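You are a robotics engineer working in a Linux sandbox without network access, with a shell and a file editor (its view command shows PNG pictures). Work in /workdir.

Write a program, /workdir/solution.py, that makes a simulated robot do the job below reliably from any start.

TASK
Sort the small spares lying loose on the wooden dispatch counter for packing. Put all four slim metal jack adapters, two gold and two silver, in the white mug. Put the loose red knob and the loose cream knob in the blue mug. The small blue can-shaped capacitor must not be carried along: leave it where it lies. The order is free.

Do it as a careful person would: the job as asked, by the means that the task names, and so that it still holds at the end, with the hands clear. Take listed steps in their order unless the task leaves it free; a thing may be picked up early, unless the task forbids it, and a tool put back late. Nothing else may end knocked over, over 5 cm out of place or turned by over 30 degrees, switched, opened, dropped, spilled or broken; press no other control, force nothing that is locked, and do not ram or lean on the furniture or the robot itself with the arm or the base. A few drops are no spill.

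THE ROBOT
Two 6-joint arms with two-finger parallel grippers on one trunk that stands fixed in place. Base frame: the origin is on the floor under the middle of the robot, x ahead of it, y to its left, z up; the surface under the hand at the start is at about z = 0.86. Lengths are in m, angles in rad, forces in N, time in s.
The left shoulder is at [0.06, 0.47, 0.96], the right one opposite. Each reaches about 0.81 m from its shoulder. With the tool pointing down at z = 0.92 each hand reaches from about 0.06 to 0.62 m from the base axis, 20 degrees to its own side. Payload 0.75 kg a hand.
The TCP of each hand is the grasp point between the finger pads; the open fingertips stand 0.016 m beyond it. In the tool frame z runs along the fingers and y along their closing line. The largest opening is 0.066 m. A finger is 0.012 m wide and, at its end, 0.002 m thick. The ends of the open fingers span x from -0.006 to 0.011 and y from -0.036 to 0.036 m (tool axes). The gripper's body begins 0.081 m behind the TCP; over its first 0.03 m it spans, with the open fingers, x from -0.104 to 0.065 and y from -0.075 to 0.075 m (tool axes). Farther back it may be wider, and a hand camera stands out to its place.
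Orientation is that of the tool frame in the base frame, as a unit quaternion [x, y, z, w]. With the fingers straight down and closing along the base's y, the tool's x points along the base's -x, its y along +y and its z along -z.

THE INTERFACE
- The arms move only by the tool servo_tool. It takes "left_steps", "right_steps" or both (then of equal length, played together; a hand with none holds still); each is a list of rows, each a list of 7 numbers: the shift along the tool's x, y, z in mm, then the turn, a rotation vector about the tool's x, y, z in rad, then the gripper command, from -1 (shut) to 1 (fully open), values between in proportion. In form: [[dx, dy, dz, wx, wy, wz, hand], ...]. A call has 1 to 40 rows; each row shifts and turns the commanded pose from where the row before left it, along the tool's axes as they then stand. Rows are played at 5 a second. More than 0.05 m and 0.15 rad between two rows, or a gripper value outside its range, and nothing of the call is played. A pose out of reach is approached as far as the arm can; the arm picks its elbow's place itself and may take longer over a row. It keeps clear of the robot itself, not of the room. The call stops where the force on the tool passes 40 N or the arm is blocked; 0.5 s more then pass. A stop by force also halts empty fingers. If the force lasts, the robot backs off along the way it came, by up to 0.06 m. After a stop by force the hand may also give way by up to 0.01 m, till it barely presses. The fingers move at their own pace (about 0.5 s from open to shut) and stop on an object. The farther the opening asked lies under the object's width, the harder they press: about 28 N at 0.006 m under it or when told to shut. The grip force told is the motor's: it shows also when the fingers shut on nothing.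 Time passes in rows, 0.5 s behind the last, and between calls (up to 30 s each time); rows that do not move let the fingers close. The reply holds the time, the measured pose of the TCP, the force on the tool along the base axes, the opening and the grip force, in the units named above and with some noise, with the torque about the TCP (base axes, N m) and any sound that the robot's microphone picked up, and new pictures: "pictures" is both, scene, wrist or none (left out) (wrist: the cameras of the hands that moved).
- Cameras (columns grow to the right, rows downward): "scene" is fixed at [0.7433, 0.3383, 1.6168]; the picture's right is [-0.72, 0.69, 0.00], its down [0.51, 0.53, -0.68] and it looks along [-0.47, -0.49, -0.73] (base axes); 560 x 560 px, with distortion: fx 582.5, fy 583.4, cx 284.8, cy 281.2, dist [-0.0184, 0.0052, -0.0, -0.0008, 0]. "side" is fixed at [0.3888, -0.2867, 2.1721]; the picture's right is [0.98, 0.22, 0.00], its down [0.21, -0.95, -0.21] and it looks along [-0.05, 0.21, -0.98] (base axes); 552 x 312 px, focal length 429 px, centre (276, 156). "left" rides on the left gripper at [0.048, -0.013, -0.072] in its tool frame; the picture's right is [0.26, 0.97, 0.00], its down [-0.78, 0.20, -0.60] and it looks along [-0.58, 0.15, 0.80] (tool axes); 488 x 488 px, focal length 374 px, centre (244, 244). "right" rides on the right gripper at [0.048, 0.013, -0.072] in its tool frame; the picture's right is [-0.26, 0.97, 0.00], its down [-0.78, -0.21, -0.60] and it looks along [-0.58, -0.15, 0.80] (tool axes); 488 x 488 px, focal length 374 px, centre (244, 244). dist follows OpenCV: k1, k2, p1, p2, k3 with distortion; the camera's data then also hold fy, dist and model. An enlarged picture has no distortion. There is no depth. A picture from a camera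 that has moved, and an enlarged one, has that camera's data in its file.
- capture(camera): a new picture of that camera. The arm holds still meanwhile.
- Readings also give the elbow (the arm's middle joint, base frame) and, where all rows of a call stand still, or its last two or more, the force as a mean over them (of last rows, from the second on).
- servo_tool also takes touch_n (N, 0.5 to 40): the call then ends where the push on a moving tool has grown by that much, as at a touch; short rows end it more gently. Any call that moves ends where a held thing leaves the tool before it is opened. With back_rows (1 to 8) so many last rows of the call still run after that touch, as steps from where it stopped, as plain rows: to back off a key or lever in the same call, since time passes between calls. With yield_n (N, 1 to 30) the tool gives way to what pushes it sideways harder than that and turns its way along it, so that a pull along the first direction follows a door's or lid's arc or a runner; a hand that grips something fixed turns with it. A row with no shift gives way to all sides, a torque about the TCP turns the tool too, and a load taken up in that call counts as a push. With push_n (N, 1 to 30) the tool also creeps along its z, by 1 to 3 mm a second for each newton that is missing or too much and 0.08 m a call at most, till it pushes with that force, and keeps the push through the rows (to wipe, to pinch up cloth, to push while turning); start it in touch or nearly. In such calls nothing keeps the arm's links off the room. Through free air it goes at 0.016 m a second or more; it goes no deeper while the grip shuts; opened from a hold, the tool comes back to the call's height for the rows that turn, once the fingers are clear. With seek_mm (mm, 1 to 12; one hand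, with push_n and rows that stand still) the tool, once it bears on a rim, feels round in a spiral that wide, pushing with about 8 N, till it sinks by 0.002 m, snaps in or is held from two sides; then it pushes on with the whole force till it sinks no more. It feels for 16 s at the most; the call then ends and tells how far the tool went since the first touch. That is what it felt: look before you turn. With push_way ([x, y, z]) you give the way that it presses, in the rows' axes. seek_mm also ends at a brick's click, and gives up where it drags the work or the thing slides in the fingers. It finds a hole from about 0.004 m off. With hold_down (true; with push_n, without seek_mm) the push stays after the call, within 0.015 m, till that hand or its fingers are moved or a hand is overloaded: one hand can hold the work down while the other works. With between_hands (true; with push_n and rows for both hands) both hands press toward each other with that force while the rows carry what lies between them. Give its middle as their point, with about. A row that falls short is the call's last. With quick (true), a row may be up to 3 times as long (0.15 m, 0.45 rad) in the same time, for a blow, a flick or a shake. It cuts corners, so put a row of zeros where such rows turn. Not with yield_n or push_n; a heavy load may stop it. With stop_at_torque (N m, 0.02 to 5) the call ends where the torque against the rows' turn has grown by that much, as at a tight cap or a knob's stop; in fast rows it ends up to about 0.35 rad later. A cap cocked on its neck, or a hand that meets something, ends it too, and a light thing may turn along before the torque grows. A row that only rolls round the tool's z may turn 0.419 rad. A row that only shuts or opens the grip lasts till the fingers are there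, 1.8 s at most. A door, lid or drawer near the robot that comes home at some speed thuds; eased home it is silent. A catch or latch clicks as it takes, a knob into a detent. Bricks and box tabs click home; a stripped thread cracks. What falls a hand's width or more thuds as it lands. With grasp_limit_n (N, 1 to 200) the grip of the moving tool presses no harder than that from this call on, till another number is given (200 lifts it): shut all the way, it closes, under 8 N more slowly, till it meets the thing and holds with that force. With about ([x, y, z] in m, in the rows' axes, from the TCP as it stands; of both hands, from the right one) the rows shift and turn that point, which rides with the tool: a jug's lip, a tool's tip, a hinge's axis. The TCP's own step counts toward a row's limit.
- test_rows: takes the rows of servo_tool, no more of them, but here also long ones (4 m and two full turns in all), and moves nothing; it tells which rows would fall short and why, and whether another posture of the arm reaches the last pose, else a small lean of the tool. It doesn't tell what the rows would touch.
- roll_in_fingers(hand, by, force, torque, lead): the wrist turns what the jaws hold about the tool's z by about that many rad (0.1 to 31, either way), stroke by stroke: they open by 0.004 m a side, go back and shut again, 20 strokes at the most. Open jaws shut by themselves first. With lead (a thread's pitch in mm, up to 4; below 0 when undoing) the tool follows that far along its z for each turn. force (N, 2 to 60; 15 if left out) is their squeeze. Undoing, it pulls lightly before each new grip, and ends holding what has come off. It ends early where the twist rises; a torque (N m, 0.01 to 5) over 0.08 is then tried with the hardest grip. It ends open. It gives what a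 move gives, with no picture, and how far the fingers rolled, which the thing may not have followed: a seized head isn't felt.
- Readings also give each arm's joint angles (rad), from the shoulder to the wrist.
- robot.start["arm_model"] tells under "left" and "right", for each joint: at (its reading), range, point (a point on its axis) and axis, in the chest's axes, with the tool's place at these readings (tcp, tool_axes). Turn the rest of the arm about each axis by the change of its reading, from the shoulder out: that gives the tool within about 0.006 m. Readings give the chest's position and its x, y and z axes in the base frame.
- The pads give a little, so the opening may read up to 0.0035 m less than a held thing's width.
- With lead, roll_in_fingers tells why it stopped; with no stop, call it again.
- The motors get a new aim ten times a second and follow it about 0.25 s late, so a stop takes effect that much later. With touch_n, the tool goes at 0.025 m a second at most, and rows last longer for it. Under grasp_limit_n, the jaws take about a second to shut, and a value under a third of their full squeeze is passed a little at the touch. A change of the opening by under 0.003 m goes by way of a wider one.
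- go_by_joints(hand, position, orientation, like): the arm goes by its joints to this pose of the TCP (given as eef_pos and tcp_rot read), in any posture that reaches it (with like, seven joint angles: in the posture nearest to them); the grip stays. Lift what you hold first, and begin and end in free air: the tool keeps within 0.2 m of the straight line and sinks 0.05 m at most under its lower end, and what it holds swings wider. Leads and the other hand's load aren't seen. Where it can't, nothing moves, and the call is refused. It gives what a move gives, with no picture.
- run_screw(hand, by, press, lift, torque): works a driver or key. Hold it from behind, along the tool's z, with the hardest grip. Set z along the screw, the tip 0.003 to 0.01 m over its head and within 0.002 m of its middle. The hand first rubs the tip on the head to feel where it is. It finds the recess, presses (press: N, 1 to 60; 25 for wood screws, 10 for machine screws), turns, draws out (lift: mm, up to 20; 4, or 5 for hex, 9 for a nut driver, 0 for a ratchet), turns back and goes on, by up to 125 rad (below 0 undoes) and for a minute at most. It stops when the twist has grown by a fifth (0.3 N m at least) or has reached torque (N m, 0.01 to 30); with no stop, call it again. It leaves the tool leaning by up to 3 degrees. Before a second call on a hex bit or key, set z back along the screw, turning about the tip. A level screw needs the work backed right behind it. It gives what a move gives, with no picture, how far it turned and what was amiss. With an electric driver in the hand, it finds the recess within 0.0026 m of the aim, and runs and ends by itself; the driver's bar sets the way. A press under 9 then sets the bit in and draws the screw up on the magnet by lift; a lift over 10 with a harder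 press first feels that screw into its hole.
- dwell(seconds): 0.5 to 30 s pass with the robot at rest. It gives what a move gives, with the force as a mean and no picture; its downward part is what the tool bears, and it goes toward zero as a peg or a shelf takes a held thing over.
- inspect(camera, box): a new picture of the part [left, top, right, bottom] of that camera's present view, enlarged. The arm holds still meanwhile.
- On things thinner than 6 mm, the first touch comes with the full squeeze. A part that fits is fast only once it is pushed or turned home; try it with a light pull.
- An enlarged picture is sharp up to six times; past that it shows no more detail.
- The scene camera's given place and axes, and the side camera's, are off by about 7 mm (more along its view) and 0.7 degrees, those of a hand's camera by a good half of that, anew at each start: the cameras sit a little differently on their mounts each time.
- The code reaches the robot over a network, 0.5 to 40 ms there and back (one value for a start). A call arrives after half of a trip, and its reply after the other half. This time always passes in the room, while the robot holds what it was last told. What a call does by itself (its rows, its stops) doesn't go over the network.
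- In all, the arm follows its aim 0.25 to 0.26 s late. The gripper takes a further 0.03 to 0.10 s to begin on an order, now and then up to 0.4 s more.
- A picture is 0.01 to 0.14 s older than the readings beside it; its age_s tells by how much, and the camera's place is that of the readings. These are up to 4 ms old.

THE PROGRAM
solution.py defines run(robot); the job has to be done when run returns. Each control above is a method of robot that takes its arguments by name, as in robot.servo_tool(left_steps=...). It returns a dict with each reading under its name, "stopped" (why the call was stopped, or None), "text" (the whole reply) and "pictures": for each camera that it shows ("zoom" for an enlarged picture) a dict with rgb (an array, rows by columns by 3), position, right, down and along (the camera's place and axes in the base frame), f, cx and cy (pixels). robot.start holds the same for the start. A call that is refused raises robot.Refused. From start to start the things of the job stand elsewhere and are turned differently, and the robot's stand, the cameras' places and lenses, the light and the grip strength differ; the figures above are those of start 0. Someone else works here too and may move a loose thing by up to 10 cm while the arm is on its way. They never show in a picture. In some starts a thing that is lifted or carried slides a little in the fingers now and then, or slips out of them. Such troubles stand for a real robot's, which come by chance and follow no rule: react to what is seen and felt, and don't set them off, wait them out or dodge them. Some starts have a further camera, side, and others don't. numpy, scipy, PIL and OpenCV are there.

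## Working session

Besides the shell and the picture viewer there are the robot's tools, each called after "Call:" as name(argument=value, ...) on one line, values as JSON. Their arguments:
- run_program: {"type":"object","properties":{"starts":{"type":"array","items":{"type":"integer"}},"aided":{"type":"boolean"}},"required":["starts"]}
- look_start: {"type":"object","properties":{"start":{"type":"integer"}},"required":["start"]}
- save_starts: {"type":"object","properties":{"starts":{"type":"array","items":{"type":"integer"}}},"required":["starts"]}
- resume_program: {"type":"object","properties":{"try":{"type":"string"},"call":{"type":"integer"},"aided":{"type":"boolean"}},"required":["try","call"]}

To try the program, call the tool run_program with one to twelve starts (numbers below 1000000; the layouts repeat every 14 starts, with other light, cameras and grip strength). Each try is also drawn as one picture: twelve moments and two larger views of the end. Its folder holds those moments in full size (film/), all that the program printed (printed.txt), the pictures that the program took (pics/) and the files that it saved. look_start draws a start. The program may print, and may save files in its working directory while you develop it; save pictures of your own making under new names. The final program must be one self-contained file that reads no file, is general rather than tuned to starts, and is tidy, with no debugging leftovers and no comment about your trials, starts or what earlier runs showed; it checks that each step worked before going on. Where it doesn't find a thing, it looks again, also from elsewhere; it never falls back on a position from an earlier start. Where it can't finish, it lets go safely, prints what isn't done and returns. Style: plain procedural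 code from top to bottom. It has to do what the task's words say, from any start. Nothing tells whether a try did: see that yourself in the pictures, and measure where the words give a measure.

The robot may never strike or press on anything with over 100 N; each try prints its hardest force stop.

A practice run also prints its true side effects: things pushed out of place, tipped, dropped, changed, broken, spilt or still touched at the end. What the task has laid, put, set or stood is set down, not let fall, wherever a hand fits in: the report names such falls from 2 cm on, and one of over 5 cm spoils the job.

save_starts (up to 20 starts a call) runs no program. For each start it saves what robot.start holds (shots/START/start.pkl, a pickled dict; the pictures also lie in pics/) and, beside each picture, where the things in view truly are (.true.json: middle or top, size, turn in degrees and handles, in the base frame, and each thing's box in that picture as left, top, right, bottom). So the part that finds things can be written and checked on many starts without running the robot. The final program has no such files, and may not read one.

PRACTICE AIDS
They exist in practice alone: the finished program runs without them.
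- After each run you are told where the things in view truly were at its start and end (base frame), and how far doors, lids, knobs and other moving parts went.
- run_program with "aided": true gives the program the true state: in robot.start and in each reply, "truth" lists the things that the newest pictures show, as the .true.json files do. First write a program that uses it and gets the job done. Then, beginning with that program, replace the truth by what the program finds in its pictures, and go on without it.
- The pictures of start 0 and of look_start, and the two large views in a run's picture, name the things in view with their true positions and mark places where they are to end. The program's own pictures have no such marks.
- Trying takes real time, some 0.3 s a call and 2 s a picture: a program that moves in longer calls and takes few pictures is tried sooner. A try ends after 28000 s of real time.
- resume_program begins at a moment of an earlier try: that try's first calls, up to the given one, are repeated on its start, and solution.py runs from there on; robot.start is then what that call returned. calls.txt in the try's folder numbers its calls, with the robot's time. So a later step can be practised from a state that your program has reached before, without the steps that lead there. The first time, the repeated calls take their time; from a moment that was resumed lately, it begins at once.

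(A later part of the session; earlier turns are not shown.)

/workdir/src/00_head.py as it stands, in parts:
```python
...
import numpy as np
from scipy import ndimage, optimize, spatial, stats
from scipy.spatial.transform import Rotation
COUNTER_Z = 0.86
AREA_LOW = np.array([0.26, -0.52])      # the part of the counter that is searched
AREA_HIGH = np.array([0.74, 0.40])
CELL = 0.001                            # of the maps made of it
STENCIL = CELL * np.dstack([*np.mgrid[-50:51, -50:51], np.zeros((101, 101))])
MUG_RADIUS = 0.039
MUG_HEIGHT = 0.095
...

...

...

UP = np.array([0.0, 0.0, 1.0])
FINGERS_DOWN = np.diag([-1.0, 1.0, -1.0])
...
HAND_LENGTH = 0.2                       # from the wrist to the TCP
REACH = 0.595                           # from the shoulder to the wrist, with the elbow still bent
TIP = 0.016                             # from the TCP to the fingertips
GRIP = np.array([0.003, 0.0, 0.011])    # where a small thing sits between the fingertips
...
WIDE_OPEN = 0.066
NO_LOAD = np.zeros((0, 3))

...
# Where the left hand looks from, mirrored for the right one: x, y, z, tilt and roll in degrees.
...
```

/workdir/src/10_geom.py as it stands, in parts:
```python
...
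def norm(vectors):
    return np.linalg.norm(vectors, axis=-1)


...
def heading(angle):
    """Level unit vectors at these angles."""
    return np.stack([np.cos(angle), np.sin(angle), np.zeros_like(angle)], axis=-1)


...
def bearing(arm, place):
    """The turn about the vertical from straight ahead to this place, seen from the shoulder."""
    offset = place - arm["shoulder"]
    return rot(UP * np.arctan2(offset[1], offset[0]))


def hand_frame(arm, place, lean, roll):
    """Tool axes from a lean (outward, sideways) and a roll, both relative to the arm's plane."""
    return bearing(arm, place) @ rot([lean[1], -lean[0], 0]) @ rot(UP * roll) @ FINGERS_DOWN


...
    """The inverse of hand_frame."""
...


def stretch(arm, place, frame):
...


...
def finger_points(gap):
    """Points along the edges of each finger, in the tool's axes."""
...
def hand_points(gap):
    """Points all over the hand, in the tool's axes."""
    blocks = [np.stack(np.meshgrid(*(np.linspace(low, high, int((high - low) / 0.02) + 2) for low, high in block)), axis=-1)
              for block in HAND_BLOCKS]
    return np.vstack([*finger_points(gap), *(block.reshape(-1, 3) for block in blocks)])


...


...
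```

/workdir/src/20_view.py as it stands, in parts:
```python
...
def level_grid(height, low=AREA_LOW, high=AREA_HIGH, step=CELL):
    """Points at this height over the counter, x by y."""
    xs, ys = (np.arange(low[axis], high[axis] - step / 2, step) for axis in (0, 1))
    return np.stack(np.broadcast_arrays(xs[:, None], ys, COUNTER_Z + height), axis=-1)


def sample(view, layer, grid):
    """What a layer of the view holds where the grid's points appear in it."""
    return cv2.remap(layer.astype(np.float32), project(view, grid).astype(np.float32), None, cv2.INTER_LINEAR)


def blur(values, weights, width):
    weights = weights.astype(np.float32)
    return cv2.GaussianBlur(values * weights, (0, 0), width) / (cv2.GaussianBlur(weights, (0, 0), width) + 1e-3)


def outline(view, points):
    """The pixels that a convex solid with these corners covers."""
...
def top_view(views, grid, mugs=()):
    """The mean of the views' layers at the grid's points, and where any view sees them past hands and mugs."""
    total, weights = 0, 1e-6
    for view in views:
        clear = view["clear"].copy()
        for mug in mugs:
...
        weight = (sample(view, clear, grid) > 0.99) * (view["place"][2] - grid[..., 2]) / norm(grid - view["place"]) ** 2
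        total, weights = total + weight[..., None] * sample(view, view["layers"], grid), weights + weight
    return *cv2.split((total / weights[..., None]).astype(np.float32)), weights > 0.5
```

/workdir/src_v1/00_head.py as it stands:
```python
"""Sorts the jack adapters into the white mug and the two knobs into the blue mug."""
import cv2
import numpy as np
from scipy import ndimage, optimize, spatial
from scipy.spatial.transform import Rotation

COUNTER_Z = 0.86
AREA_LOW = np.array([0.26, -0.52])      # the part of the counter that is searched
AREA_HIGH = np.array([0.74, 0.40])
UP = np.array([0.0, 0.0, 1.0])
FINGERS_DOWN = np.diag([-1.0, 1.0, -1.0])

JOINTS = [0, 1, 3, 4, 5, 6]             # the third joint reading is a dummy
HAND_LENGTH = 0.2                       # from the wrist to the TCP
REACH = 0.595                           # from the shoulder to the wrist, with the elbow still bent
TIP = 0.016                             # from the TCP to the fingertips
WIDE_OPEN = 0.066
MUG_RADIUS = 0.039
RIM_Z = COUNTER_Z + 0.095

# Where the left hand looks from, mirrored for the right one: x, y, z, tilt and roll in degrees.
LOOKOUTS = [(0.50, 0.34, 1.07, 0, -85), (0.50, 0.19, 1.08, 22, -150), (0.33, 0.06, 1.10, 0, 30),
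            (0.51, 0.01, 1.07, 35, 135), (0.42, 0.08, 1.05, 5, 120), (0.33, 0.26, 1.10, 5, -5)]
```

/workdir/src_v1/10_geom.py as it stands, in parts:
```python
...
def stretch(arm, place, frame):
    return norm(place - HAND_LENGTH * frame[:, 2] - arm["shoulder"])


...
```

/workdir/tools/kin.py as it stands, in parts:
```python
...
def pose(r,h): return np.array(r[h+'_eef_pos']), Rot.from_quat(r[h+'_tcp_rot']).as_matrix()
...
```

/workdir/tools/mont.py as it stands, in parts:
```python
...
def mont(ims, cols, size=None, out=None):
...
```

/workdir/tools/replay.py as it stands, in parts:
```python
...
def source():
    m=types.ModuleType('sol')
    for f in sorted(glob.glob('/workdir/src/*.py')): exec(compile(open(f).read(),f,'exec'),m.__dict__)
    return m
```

View /workdir/view/a.png

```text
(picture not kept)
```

```bash
cd /workdir && python3 - <<'EOF'
s=open('/workdir/src/00_head.py').read()
a=s.index('LOOKOUTS =')
s=s[:a]+'''LOOKOUTS = np.array([(0.31, 0.38, 1.09, 5, -55), (0.51, 0.44, 1.11, 8, -100), (0.53, 0.22, 1.14, 30, -145),
                     (0.54, 0.07, 1.11, 45, -130), (0.33, 0.12, 1.11, 5, 10), (0.38, 0.03, 1.16, 40, 135),
                     (0.42, 0.08, 1.05, 5, 115)])


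'''
s=s.replace('''MUG_HEIGHT = 0.095
''','''MUG_HEIGHT = 0.095
MUG_WALL = 0.0045
SAFE_Z = COUNTER_Z + MUG_HEIGHT + 0.04  # hand and load travel above this

SPARES = {"gold adapter": 2, "silver adapter": 2, "red knob": 1, "cream knob": 1}

# Each kind's mug, the fingers' gap before the grip and the range of it in the grip,
# and the heights of the grip point and the fingertips over the counter.
KINDS = {"adapter": {"mug": "white", "gap": 0.026, "held": (0.003, 0.02), "grip": 0.0062, "tips": 0.0005},
         "knob": {"mug": "blue", "gap": 0.038, "held": (0.01, 0.03), "grip": 0.01, "tips": 0.0045}}
''')
open('/workdir/src/00_head.py','w').write(s)

s=open('/workdir/src/10_geom.py').read()
s=s.replace('return norm(place - HAND_LENGTH * frame[:, 2] - arm["shoulder"])','return norm(place - HAND_LENGTH * frame[..., 2] - arm["shoulder"])')
s+='''def mug_points(mug):
    """The corners of a mug's body and of its handle."""
    rim = mug["place"] + MUG_RADIUS * heading(np.arange(0, 2 * np.pi, 0.2))
    handle = [mug["place"] + out * mug["handle"] - down * UP + aside * np.cross(UP, mug["handle"]) for aside in (-0.008, 0.008)
              for out, down in ((0.039, 0.01), (0.062, 0.013), (0.078, 0.034), (0.078, 0.056), (0.062, 0.078), (0.039, 0.082))]
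    return np.vstack([rim, rim - MUG_HEIGHT * UP]), np.array(handle)


def spare_points(spare):
    """The corners of a spare's outline."""
    if spare["kind"] == "knob":
        return spare["place"] + 0.014 * heading(np.arange(8) * np.pi / 4)
    return np.array([spare["place"] + along * spare["way"] + side * radius * np.cross(UP, spare["way"])
                     for along, radius in ((-0.0145, 0.0062), (0.0435, 0.0032)) for side in (-1, 1)])


'''
open('/workdir/src/10_geom.py','w').write(s)

s=open('/workdir/src/20_view.py').read()
s=s.replace('''            rim = mug + MUG_RADIUS * heading(np.arange(0, 2 * np.pi, 0.2))
            clear &= ~outline(view, np.vstack([rim, rim - MUG_HEIGHT * UP]))
''','''            for solid in mug_points(mug):
                clear &= ~outline(view, solid)
''')
open('/workdir/src/20_view.py','w').write(s)
EOF
cat > src/40_find.py <<'EOF'
# ---------------------------------------------------------------- finding things

def disc(radius):
    return cv2.getStructuringElement(cv2.MORPH_ELLIPSE, (2 * round(radius / CELL) + 1,) * 2)


def correlate(layer, kernel):
    return cv2.filter2D(layer.astype(np.float32), -1, kernel.astype(np.float32), borderType=cv2.BORDER_CONSTANT)


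def peak(scores):
    return np.unravel_index(np.argmax(scores), scores.shape)


def rim_scores(views, grid):
    """How well a mug's bright rim fits about each of the grid's points, from -1 to 1."""
    _, _, bright, _, seen = top_view(views, grid)
    ridge = seen * np.clip((bright - blur(bright, seen, 3)) / 0.1, -1, 1)
    ring = abs(norm(STENCIL) - MUG_RADIUS + MUG_WALL / 2) < 0.0008
    return correlate(ridge, ring) / np.maximum(correlate(seen, ring), 0.35 * ring.sum())


def handle_way(views, place):
    """The direction in which the handle of the mug at this place stands out."""
    ways = heading(np.radians(np.arange(0, 360, 3)))
    arc = np.linspace(-1.0, 1.0, 9)[:, None]
    bows = place + ways[:, None] * (MUG_RADIUS + 0.031 * np.cos(arc)) + UP * (0.028 * np.sin(arc) - 0.045)
    pale = np.maximum(-top_view(views, bows, [{"place": place, "handle": 0 * UP}])[0], 0).mean(axis=1)
    return ways[np.argmax(pale - 0.4 * (np.roll(pale, 6) + np.roll(pale, -6)))]


def find_mugs(views):
    """The mugs by colour, each with the middle of its rim and its handle's direction."""
    grid = level_grid(MUG_HEIGHT)
    scores, mugs = rim_scores(views, grid), {}
    while scores.max() > 0.65 and len(mugs) < 2:
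        place = grid[peak(scores)]
        red = top_view(views, level_grid(0.01, place - 0.02, place + 0.02))[0].mean()
        mugs.setdefault("blue" if red < -0.3 else "white", {"place": place, "handle": handle_way(views, place)})
        scores[norm(grid - place) < 1.8 * MUG_RADIUS] = 0
    return mugs


def footprint(kind, way):
    """The cells that a knob, or an adapter with its pin pointing this way, covers about its grip point."""
    if kind == "knob":
        return norm(STENCIL) < 0.0135
    along, across = STENCIL @ way, abs(STENCIL @ np.cross(UP, way))
    return (abs(along) < 0.0145) & (across < 0.0062) | (along > 0) & (along < 0.0435) & (across < 0.0032)


def spare_name(kind, red, yellow, bright):
    """Which spare has this shape and these colours. The blue capacitor and wooden things are none."""
    if np.mean(red + yellow < -1.0) > 0.25:
        return None
    red, yellow, bright = np.median([red, yellow, bright], axis=1)
    if kind == "knob":
        return "red knob" if red > 0.45 else "cream knob" if -0.25 < red < -0.04 and bright > 0 else None
    return "gold adapter" if yellow > 0.18 + max(red, 0) / 2 else "silver adapter" if -0.3 < red < -0.06 else None


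def find_spares(views, mugs, least, low=AREA_LOW, high=AREA_HIGH):
    """The spares in this part of the counter whose outline fits by at least this share, the clearest first."""
    grid = level_grid(0.006, low, high)
    *colours, unlike, seen = top_view(views, grid, mugs.values())
    framed = np.pad(np.where(seen, unlike, 1), 40, constant_values=1)
    small = seen * cv2.morphologyEx(framed, cv2.MORPH_TOPHAT, disc(0.019))[40:-40, 40:-40]
    shapes = [("knob", heading(0.0))] + [("adapter", way) for way in heading(np.radians(np.arange(0, 360, 5)))]
    scores, best = np.zeros_like(small), np.zeros(small.shape, int)
    for index, shape in enumerate(shapes):
        inside = footprint(*shape)
        around = abs(CELL * ndimage.distance_transform_edt(~inside) - 0.0055) < 0.0025
        score = correlate(small, inside / inside.sum() - around / around.sum())
        best[score > scores] = index
        scores = np.maximum(scores, score)
    spares = []
    while scores.max() > least:
        cell = peak(scores)
        kind, way = shapes[best[cell]]
        cells = (cell + STENCIL[footprint(kind, way)][:, :2] / CELL).T
        name = spare_name(kind, *(ndimage.map_coordinates(layer, cells, order=0) for layer in colours))
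        if name:
            place = np.r_[grid[cell][:2], COUNTER_Z + KINDS[kind]["grip"]]
            spares.append({"name": name, "kind": kind, "place": place, "way": way, "score": scores[cell]})
        for along in (0, 0.02 * (kind == "adapter")):
            scores[norm(grid - grid[cell] - along * way) < 0.026] = 0
    return spares


def map_counter(views, mugs, spares):
    """How tall the things on the counter are, mugs and spares aside, and how far each cell is from the front edge."""
    grid = level_grid(0.006)
    red, yellow, _, unlike, seen = top_view(views, grid, mugs.values())
    taken = ~seen | (cv2.GaussianBlur(unlike, (0, 0), 2) > np.where(red > 0.02, 0.2, 0.5))
    bare = ndimage.binary_opening(~taken, iterations=6)
    slope, front = stats.siegelslopes(*grid[bare.argmax(axis=0), np.arange(bare.shape[1])][bare.any(axis=0)][::5, :2].T)
    inland = grid[..., 0] - front - slope * grid[..., 1]
    taken &= (inland > 0.004) & ~cover([spare_points(spare) for spare in spares], 0.005)
    taken = ndimage.binary_fill_holes(cv2.morphologyEx(taken.astype(np.uint8), cv2.MORPH_OPEN, disc(0.007)))
    labels, count = ndimage.label(taken)
    blobs = np.arange(count + 1)
    standing = taken & (ndimage.sum(taken, labels, blobs)[labels] * CELL ** 2 > 0.001)
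    wooden = (ndimage.mean(seen & (abs(red - 0.12) < 0.12) & (abs(yellow - 0.1) < 0.15), labels, blobs) > 0.5)[labels]
    heights = np.where(taken & wooden, 0.08, 0.025 * taken)
    for height in (0.03, 0.045, 0.06):
        grid = level_grid(height)
        for view in views:
            standing &= sample(view, view["clear"] & (view["layers"][..., 3] == 0), grid) < 0.99
        heights[standing & ~wooden] = height + 0.015
    return heights, inland


def cover(solids, margin=0.0):
    """The cells of the counter's map under convex solids with these corners."""
    covered = np.zeros(np.round((AREA_HIGH - AREA_LOW) / CELL).astype(int), np.uint8)
    for points in solids:
        cv2.fillConvexPoly(covered, cv2.convexHull(np.round((points[:, :2] - AREA_LOW) / CELL)[:, ::-1].astype(np.int32)), 1)
    return cv2.dilate(covered, disc(margin)) > 0


EOF
cat > src/45_plan.py <<'EOF'
# ---------------------------------------------------------------- planning

def obstacle_tops(job, spare):
    """The height of everything on the counter but this spare. What lies beyond the farthest thing is off limits."""
    grid = level_grid(0)
    tops = np.maximum(job["heights"], 0.02 * cover([spare_points(other) for other in job["spares"] if other is not spare], 0.002))
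    for mug in job["mugs"].values():
        apart = norm((grid - mug["place"])[..., :2])
        tops[cover(mug_points(mug)[1:])] = MUG_HEIGHT - 0.01
        tops[apart < MUG_RADIUS] = MUG_HEIGHT
        tops[apart < MUG_RADIUS - MUG_WALL] = 0.03
    tops[grid[..., 0] > max(thing["place"][0] for thing in [spare, *job["mugs"].values()]) + 0.075] = 0.4
    return (COUNTER_Z + tops).astype(np.float32)


def placed(points, places, frames):
    """Points on the hand in the base frame, for many poses."""
    return places[:, None] + points @ frames.transpose(0, 2, 1)


def look_up(layer, points):
    cells = np.clip(np.round((points[..., :2] - AREA_LOW) / CELL).astype(int), 0, np.array(layer.shape) - 1)
    return layer[cells[..., 0], cells[..., 1]]


def overlap(tops, points, margin):
    """How far each set of points would have to rise to stay this far beside what is taller."""
    return (look_up(cv2.dilate(tops, disc(margin)), points) - points[..., 2]).max(axis=-1)


def crowding(tops, points, places, frames):
    """The cost of coming near to things, for many poses. The hand's upper parts keep more distance."""
    upper = np.clip(-points[:, 2:] / 0.06, 0, 1) * UP
    points, cost = placed(points, places, frames), 0
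    for margin, weight in ((0.001, 10), (0.005, 2), (0.012, 0.5)):
        depth = overlap(tops, points - margin * upper, margin)
        cost = cost + weight * (np.clip(depth / 0.004, 0, 1) + np.clip(depth / 0.02, 0, 4))
    return cost


def combinations(*choices):
    return [values.ravel() for values in np.meshgrid(*choices)]


def plan_grasp(job, arm, spare, tops):
    """The cost of the best grasp of the spare with this arm, and its pose."""
    kind, is_knob = KINDS[spare["kind"]], spare["kind"] == "knob"
    turn, skew, lean, pitch = combinations(range(0, 360, 20) if is_knob else (0, 180), 0 if is_knob else range(-30, 31, 10),
                                           range(-28, 29, 4), range(-52, 53, 4))
    yaw = np.degrees(np.arctan2(spare["way"][1], spare["way"][0])) + turn + skew
    frames = Rotation.from_euler("ZXY", np.column_stack([yaw, lean, pitch]), degrees=True).as_matrix() @ FINGERS_DOWN
    places = spare["place"] - frames @ GRIP
    sunk = COUNTER_Z + kind["tips"] - places[:, 2] - (frames[:, 2] @ np.vstack(finger_points(kind["gap"])).T).min(axis=1)
    places += frames[:, :, 2] * (np.maximum(sunk, 0) / frames[:, 2, 2])[:, None]
    costs = (skew / 15) ** 2 + (lean / 10) ** 2 + (pitch / 30) ** 2
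    for place, frame in job["failed grasps"]:
        costs += 4 * (norm(places - place) < 0.03) * (frames[:, :, 1] @ frame[:, 1] > 0.8)
    tilts, rolls = lean_and_roll(arm, spare["place"], frames)
    fit = (stretch(arm, places + HOVER * UP, frames) < REACH) & (abs(rolls) < MAX_ROLL) & (tilts[:, 0] > -0.35)
    if not fit.any():
        return np.inf, None
    places, frames = places[fit], frames[fit]
    costs = (costs + 0.05 * rolls ** 2)[fit] + crowding(tops, hand_points(kind["gap"]), places, frames)
    return costs.min(), (places[np.argmin(costs)], frames[np.argmin(costs)])


def plan_release(arm, load, gap, mug, tops):
    """The cost of the best pose that holds this load deep in the mug with room to open to this gap, and the pose."""
    tilt, aside, roll, short = combinations(range(0, 61, 5), (-20, -10, 0, 10, 20), range(-150, 151, 25), (-0.006, 0, 0.006, 0.014))
    frames = np.array([hand_frame(arm, mug["place"], angles[:2], angles[2]) for angles in np.radians([tilt, aside, roll]).T])
    places = mug["place"] - short[:, None] * bearing(arm, mug["place"])[:, 0] - frames @ load.mean(axis=0)
    hand = hand_points(gap)
    height = overlap(tops, placed(np.vstack([hand, load]), places, frames), 0.004) + 0.003
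    places += height[:, None] * UP
    spread = norm((placed(load, places, frames) - mug["place"])[..., :2]).max(axis=1)
    hanging = np.maximum(-(frames[:, 2] @ hand.T).min(axis=1) - TIP, 0)
    costs = (height / 0.01 + (tilt / 45) ** 2 + (aside / 20) ** 2 + (frames[:, 2, 1] / 0.3) ** 2 + hanging / 0.02
             + (np.maximum(spread - 0.022, 0) / 0.006) ** 2)
    costs[(height > -0.002) | (stretch(arm, places + 2 * HOVER * UP, frames) > REACH)] = np.inf
    return costs.min(), (places[np.argmin(costs)], frames[np.argmin(costs)])


def plan_set_down(job, arm, grasp, tops):
    """A pose that puts the load on a bare part of the counter, where both hands reach it."""
    places = level_grid(grasp[0][2] - COUNTER_Z, step=0.015).reshape(-1, 3)
    frames = np.array([bearing(arm, place) for place in places]) @ bearing(arm, grasp[0]).T @ grasp[1]
    room = CELL * ndimage.distance_transform_edt((tops < COUNTER_Z + 0.005) & (job["inland"] > 0))
    room = look_up(room, placed(arm["load"], places, frames)).min(axis=1)
    far = np.max([norm(places - either["shoulder"]) for either in job["arms"]], axis=0)
    costs = 20 * far - 150 * np.minimum(room, 0.04) + crowding(tops, hand_points(0.04), places, frames)
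    costs[stretch(arm, places + HOVER * UP, frames) > REACH] = np.inf
    return places[np.argmin(costs)], frames[np.argmin(costs)]


def choose_hand(job, spare, tops):
    """The arm that best brings the spare to its mug, or nearer to it, and its grasp. None where no grasp is safe."""
    options = []
    for arm in job["arms"]:
        cost, grasp = plan_grasp(job, arm, spare, tops)
        if cost < 45:
            load, kind = (spare_points(spare) - grasp[0]) @ grasp[1], KINDS[spare["kind"]]
            release_cost, _ = plan_release(arm, load, kind["gap"] - 0.005, job["mugs"][kind["mug"]], tops)
            options.append((cost + min(release_cost, 8), arm, grasp))
    return min(options, key=lambda option: option[0])[1:] if options else None


EOF
python3 - <<'EOF'
s=open('/workdir/src/10_geom.py').read()
a=s.index('def lean_and_roll'); b=s.index('def stretch')
s=s[:a]+'''def lean_and_roll(arm, place, frames):
    """The inverse of hand_frame."""
    local = bearing(arm, place).T @ frames @ FINGERS_DOWN
    lean = -local[..., :2, 2] / np.sinc(np.arccos(np.minimum(local[..., 2:, 2], 1.0)) / np.pi)
    return lean, np.arctan2(local[..., 1, 0] - local[..., 0, 1], local[..., 0, 0] + local[..., 1, 1])


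'''+s[b:]
open('/workdir/src/10_geom.py','w').write(s)
s=open('/workdir/src/00_head.py').read()
s=s.replace('optimize, spatial','optimize, spatial, stats')
s=s.replace('''WIDE_OPEN = 0.066
''','''MAX_ROLL = 2.75
HOVER = 0.022                           # the last part of the way down, which is taken in small steps
WIDE_OPEN = 0.066
''')
open('/workdir/src/00_head.py','w').write(s)
EOF
cat > tools/t_plan.py <<'EOF'
import sys,glob,time; sys.path.insert(0,'/workdir/tools')
from replay import *; from mont import mont
S=source(); ims=[]
for d in sys.argv[1:]:
    job,V,T=pickle.load(open(f'/tmp/cal_{d}.pkl','rb')); t=time.process_time()
    job['mugs']=S.find_mugs(V); job['spares']=S.find_spares(V,job['mugs'],0.55); job['heights'],job['inland']=S.map_counter(V,job['mugs'],job['spares']); job['failed grasps']=[]
    print(d,round(time.process_time()-t,1))
    for sp in job['spares']:
        tops=S.obstacle_tops(job,sp); t=time.process_time()
        for arm in job['arms']:
            c,g=S.plan_grasp(job,arm,sp,tops)
            if c>60: continue
            k=S.KINDS[sp['kind']]; load=(S.spare_points(sp)-g[0])@g[1]; c2,r=S.plan_release(arm,load,k['gap']-0.005,job['mugs'][k['mug']],tops)
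            f=lambda p:np.degrees(np.hstack(S.lean_and_roll(arm,*p))).round().astype(int)
            print('  %-14s'%sp['name'],sp['place'][:2],arm['name'][0],'%.1f'%c,f(g),'lean %d'%np.degrees(np.arcsin(g[1][2,1])),'| %.1f'%c2,f(r),'depth',((0.955-(r[0]+load@r[1].T)[:,2])*1000).round()[[0,2]])
    ims.append(np.dstack([np.clip((tops-0.86)*2500,0,255),np.clip((tops-0.86)*2500,0,255),(job['inland']<0)*120]).astype('u1')[::-1,::-1])
print(time.process_time()-t)
mont(ims,2,(690,360),'view/a.png')
EOF
python3 tools/t_plan.py 006_start28 006_start29 006_start30 005_start8
```

```text
006_start28 3.5
  gold adapter   [ 0.363 -0.267] r 3.1 [ 10 -33 -51] lean -11 | 0.5 [30  0  0] depth [15. 16.]
  silver adapter [ 0.494 -0.098] l 4.0 [ 37 -16 144] lean -8 | inf [   0  -20 -150] depth [-246. -285.]
  silver adapter [ 0.494 -0.098] r 2.7 [ -1 -17  43] lean -11 | -0.3 [ 20 -10 150] depth [19. 29.]
  gold adapter   [ 0.449 -0.13 ] l 9.3 [  37   20 -114] lean 24 | inf [   0  -20 -151] depth [-246. -283.]
  gold adapter   [ 0.449 -0.13 ] r 0.0 [  0   0 -21] lean 0 | -1.3 [35  0  0] depth [ 5. 38.]
  cream knob     [0.432 0.114] l 0.0 [0 0 4] lean 0 | 0.1 [35  0  0] depth [ 0. 12.]
  cream knob     [0.432 0.114] r 1.1 [32  1  3] lean 0 | inf [   0  -20 -150] depth [9. 5.]
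  red knob       [0.463 0.015] l 0.2 [11  6 28] lean 0 | 0.0 [35  0  0] depth [2. 9.]
  red knob       [0.463 0.015] r 0.3 [16  3 10] lean 0 | inf [   0  -20 -150] depth [6. 1.]
  silver adapter [ 0.325 -0.031] l 0.0 [ 0  0 17] lean 0 | inf [   0  -20 -151] depth [-258. -269.]
  silver adapter [ 0.325 -0.031] r 0.1 [ 0  0 76] lean 0 | -1.3 [35  0  0] depth [ 5. 38.]
006_start29 3.4
  gold adapter   [ 0.474 -0.225] r 1.5 [-10 -26  68] lean 0 | -2.0 [25 10 25] depth [ 2. 50.]
  gold adapter   [ 0.392 -0.255] r 0.0 [ 0  0 -3] lean 0 | -1.0 [  20   10 -150] depth [12. 34.]
  red knob       [0.372 0.003] l 0.0 [ 0  0 -4] lean 0 | inf [   0  -20 -150] depth [-261. -256.]
  red knob       [0.372 0.003] r 0.0 [0 0 3] lean 0 | -0.6 [25  0  0] depth [7. 5.]
  silver adapter [ 0.476 -0.319] r 0.4 [ 0 -4 -5] lean -4 | -1.2 [35  0  0] depth [ 4. 38.]
  cream knob     [0.554 0.045] l 0.6 [ 23  -8 -19] lean 0 | inf [   0  -20 -150] depth [-257. -260.]
  cream knob     [0.554 0.045] r 9.5 [ 40 -37 -17] lean -19 | -1.5 [25  0  0] depth [27. 17.]
  silver adapter [ 0.329 -0.195] l 6.2 [ 39 -17 -48] lean 15 | inf [   0  -20 -150] depth [-242. -270.]
  silver adapter [ 0.329 -0.195] r 0.0 [0 0 4] lean 0 | -1.0 [ 20 -10 150] depth [12. 34.]
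006_start30 3.4
  gold adapter   [ 0.418 -0.036] l 1.3 [ 11  -9 -71] lean 7 | inf [   0  -20 -151] depth [-260. -257.]
  gold adapter   [ 0.418 -0.036] r 0.0 [ 0  0 -5] lean 0 | -1.3 [35  0  0] depth [ 5. 38.]
  silver adapter [ 0.401 -0.236] r 0.0 [  0   0 -39] lean 0 | -1.0 [ 20 -10 150] depth [12. 34.]
  gold adapter   [ 0.427 -0.321] r 3.2 [ -5 -11 -22] lean -12 | -0.9 [  15   10 -151] depth [19. 34.]
  silver adapter [ 0.478 -0.179] l 26.0 [56  4 34] lean -24 | inf [   0  -20 -150] depth [-239. -274.]
  silver adapter [ 0.478 -0.179] r 0.1 [  0   0 -70] lean 0 | -1.3 [35  0  0] depth [ 5. 38.]
  cream knob     [0.484 0.04 ] l 0.2 [ 8  9 45] lean 0 | -0.3 [30  0  0] depth [4. 9.]
  cream knob     [0.484 0.04 ] r 0.6 [24  4 10] lean 0 | inf [   0  -20 -150] depth [8. 3.]
  red knob       [ 0.533 -0.14 ] l 8.9 [55 -3 22] lean -20 | -1.5 [25  0  0] depth [21. 12.]
  red knob       [ 0.533 -0.14 ] r 0.0 [ 4  2 25] lean 0 | inf [   0  -20 -150] depth [ 4. -2.]
005_start8 3.2
  gold adapter   [ 0.571 -0.032] l 7.8 [47 16 -2] lean 16 | inf [   0  -20 -151] depth [-264. -230.]
  gold adapter   [ 0.571 -0.032] r 7.4 [25 -1 71] lean -24 | -0.9 [35  0  0] depth [ 6. 36.]
  gold adapter   [ 0.342 -0.101] l 0.6 [ 18  -9 -37] lean 4 | inf [   0  -20 -151] depth [-261. -253.]
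  gold adapter   [ 0.342 -0.101] r 0.0 [ 0  0 27] lean 0 | -1.3 [35  0  0] depth [ 5. 38.]
  red knob       [ 0.485 -0.058] l 0.9 [28 -4 -9] lean 0 | inf [   0  -20 -150] depth [-257. -261.]
  red knob       [ 0.485 -0.058] r 0.1 [ 8 -1 -4] lean 0 | inf [   0  -20 -150] depth [ 4. -2.]
  silver adapter [ 0.505 -0.145] l 12.2 [ 51   6 -20] lean 20 | inf [   0  -20 -150] depth [-238. -269.]
  silver adapter [ 0.505 -0.145] r 2.0 [14  1 40] lean -7 | -1.7 [ 25 -10 150] depth [ 8. 43.]
  silver adapter [ 0.411 -0.023] l 0.2 [10  6 30] lean 0 | inf [   0  -20 -150] depth [-258. -258.]
  silver adapter [ 0.411 -0.023] r 0.1 [  0   0 -77] lean 0 | -1.3 [35  0  0] depth [ 5. 38.]
  cream knob     [0.471 0.11 ] l 0.0 [0 0 1] lean 0 | inf [   0  -20 -150] depth [-261. -258.]
  cream knob     [0.471 0.11 ] r 1.8 [40  4  5] lean 0 | inf [   0  -20 -150] depth [10.  7.]
0.8096669689999985
```

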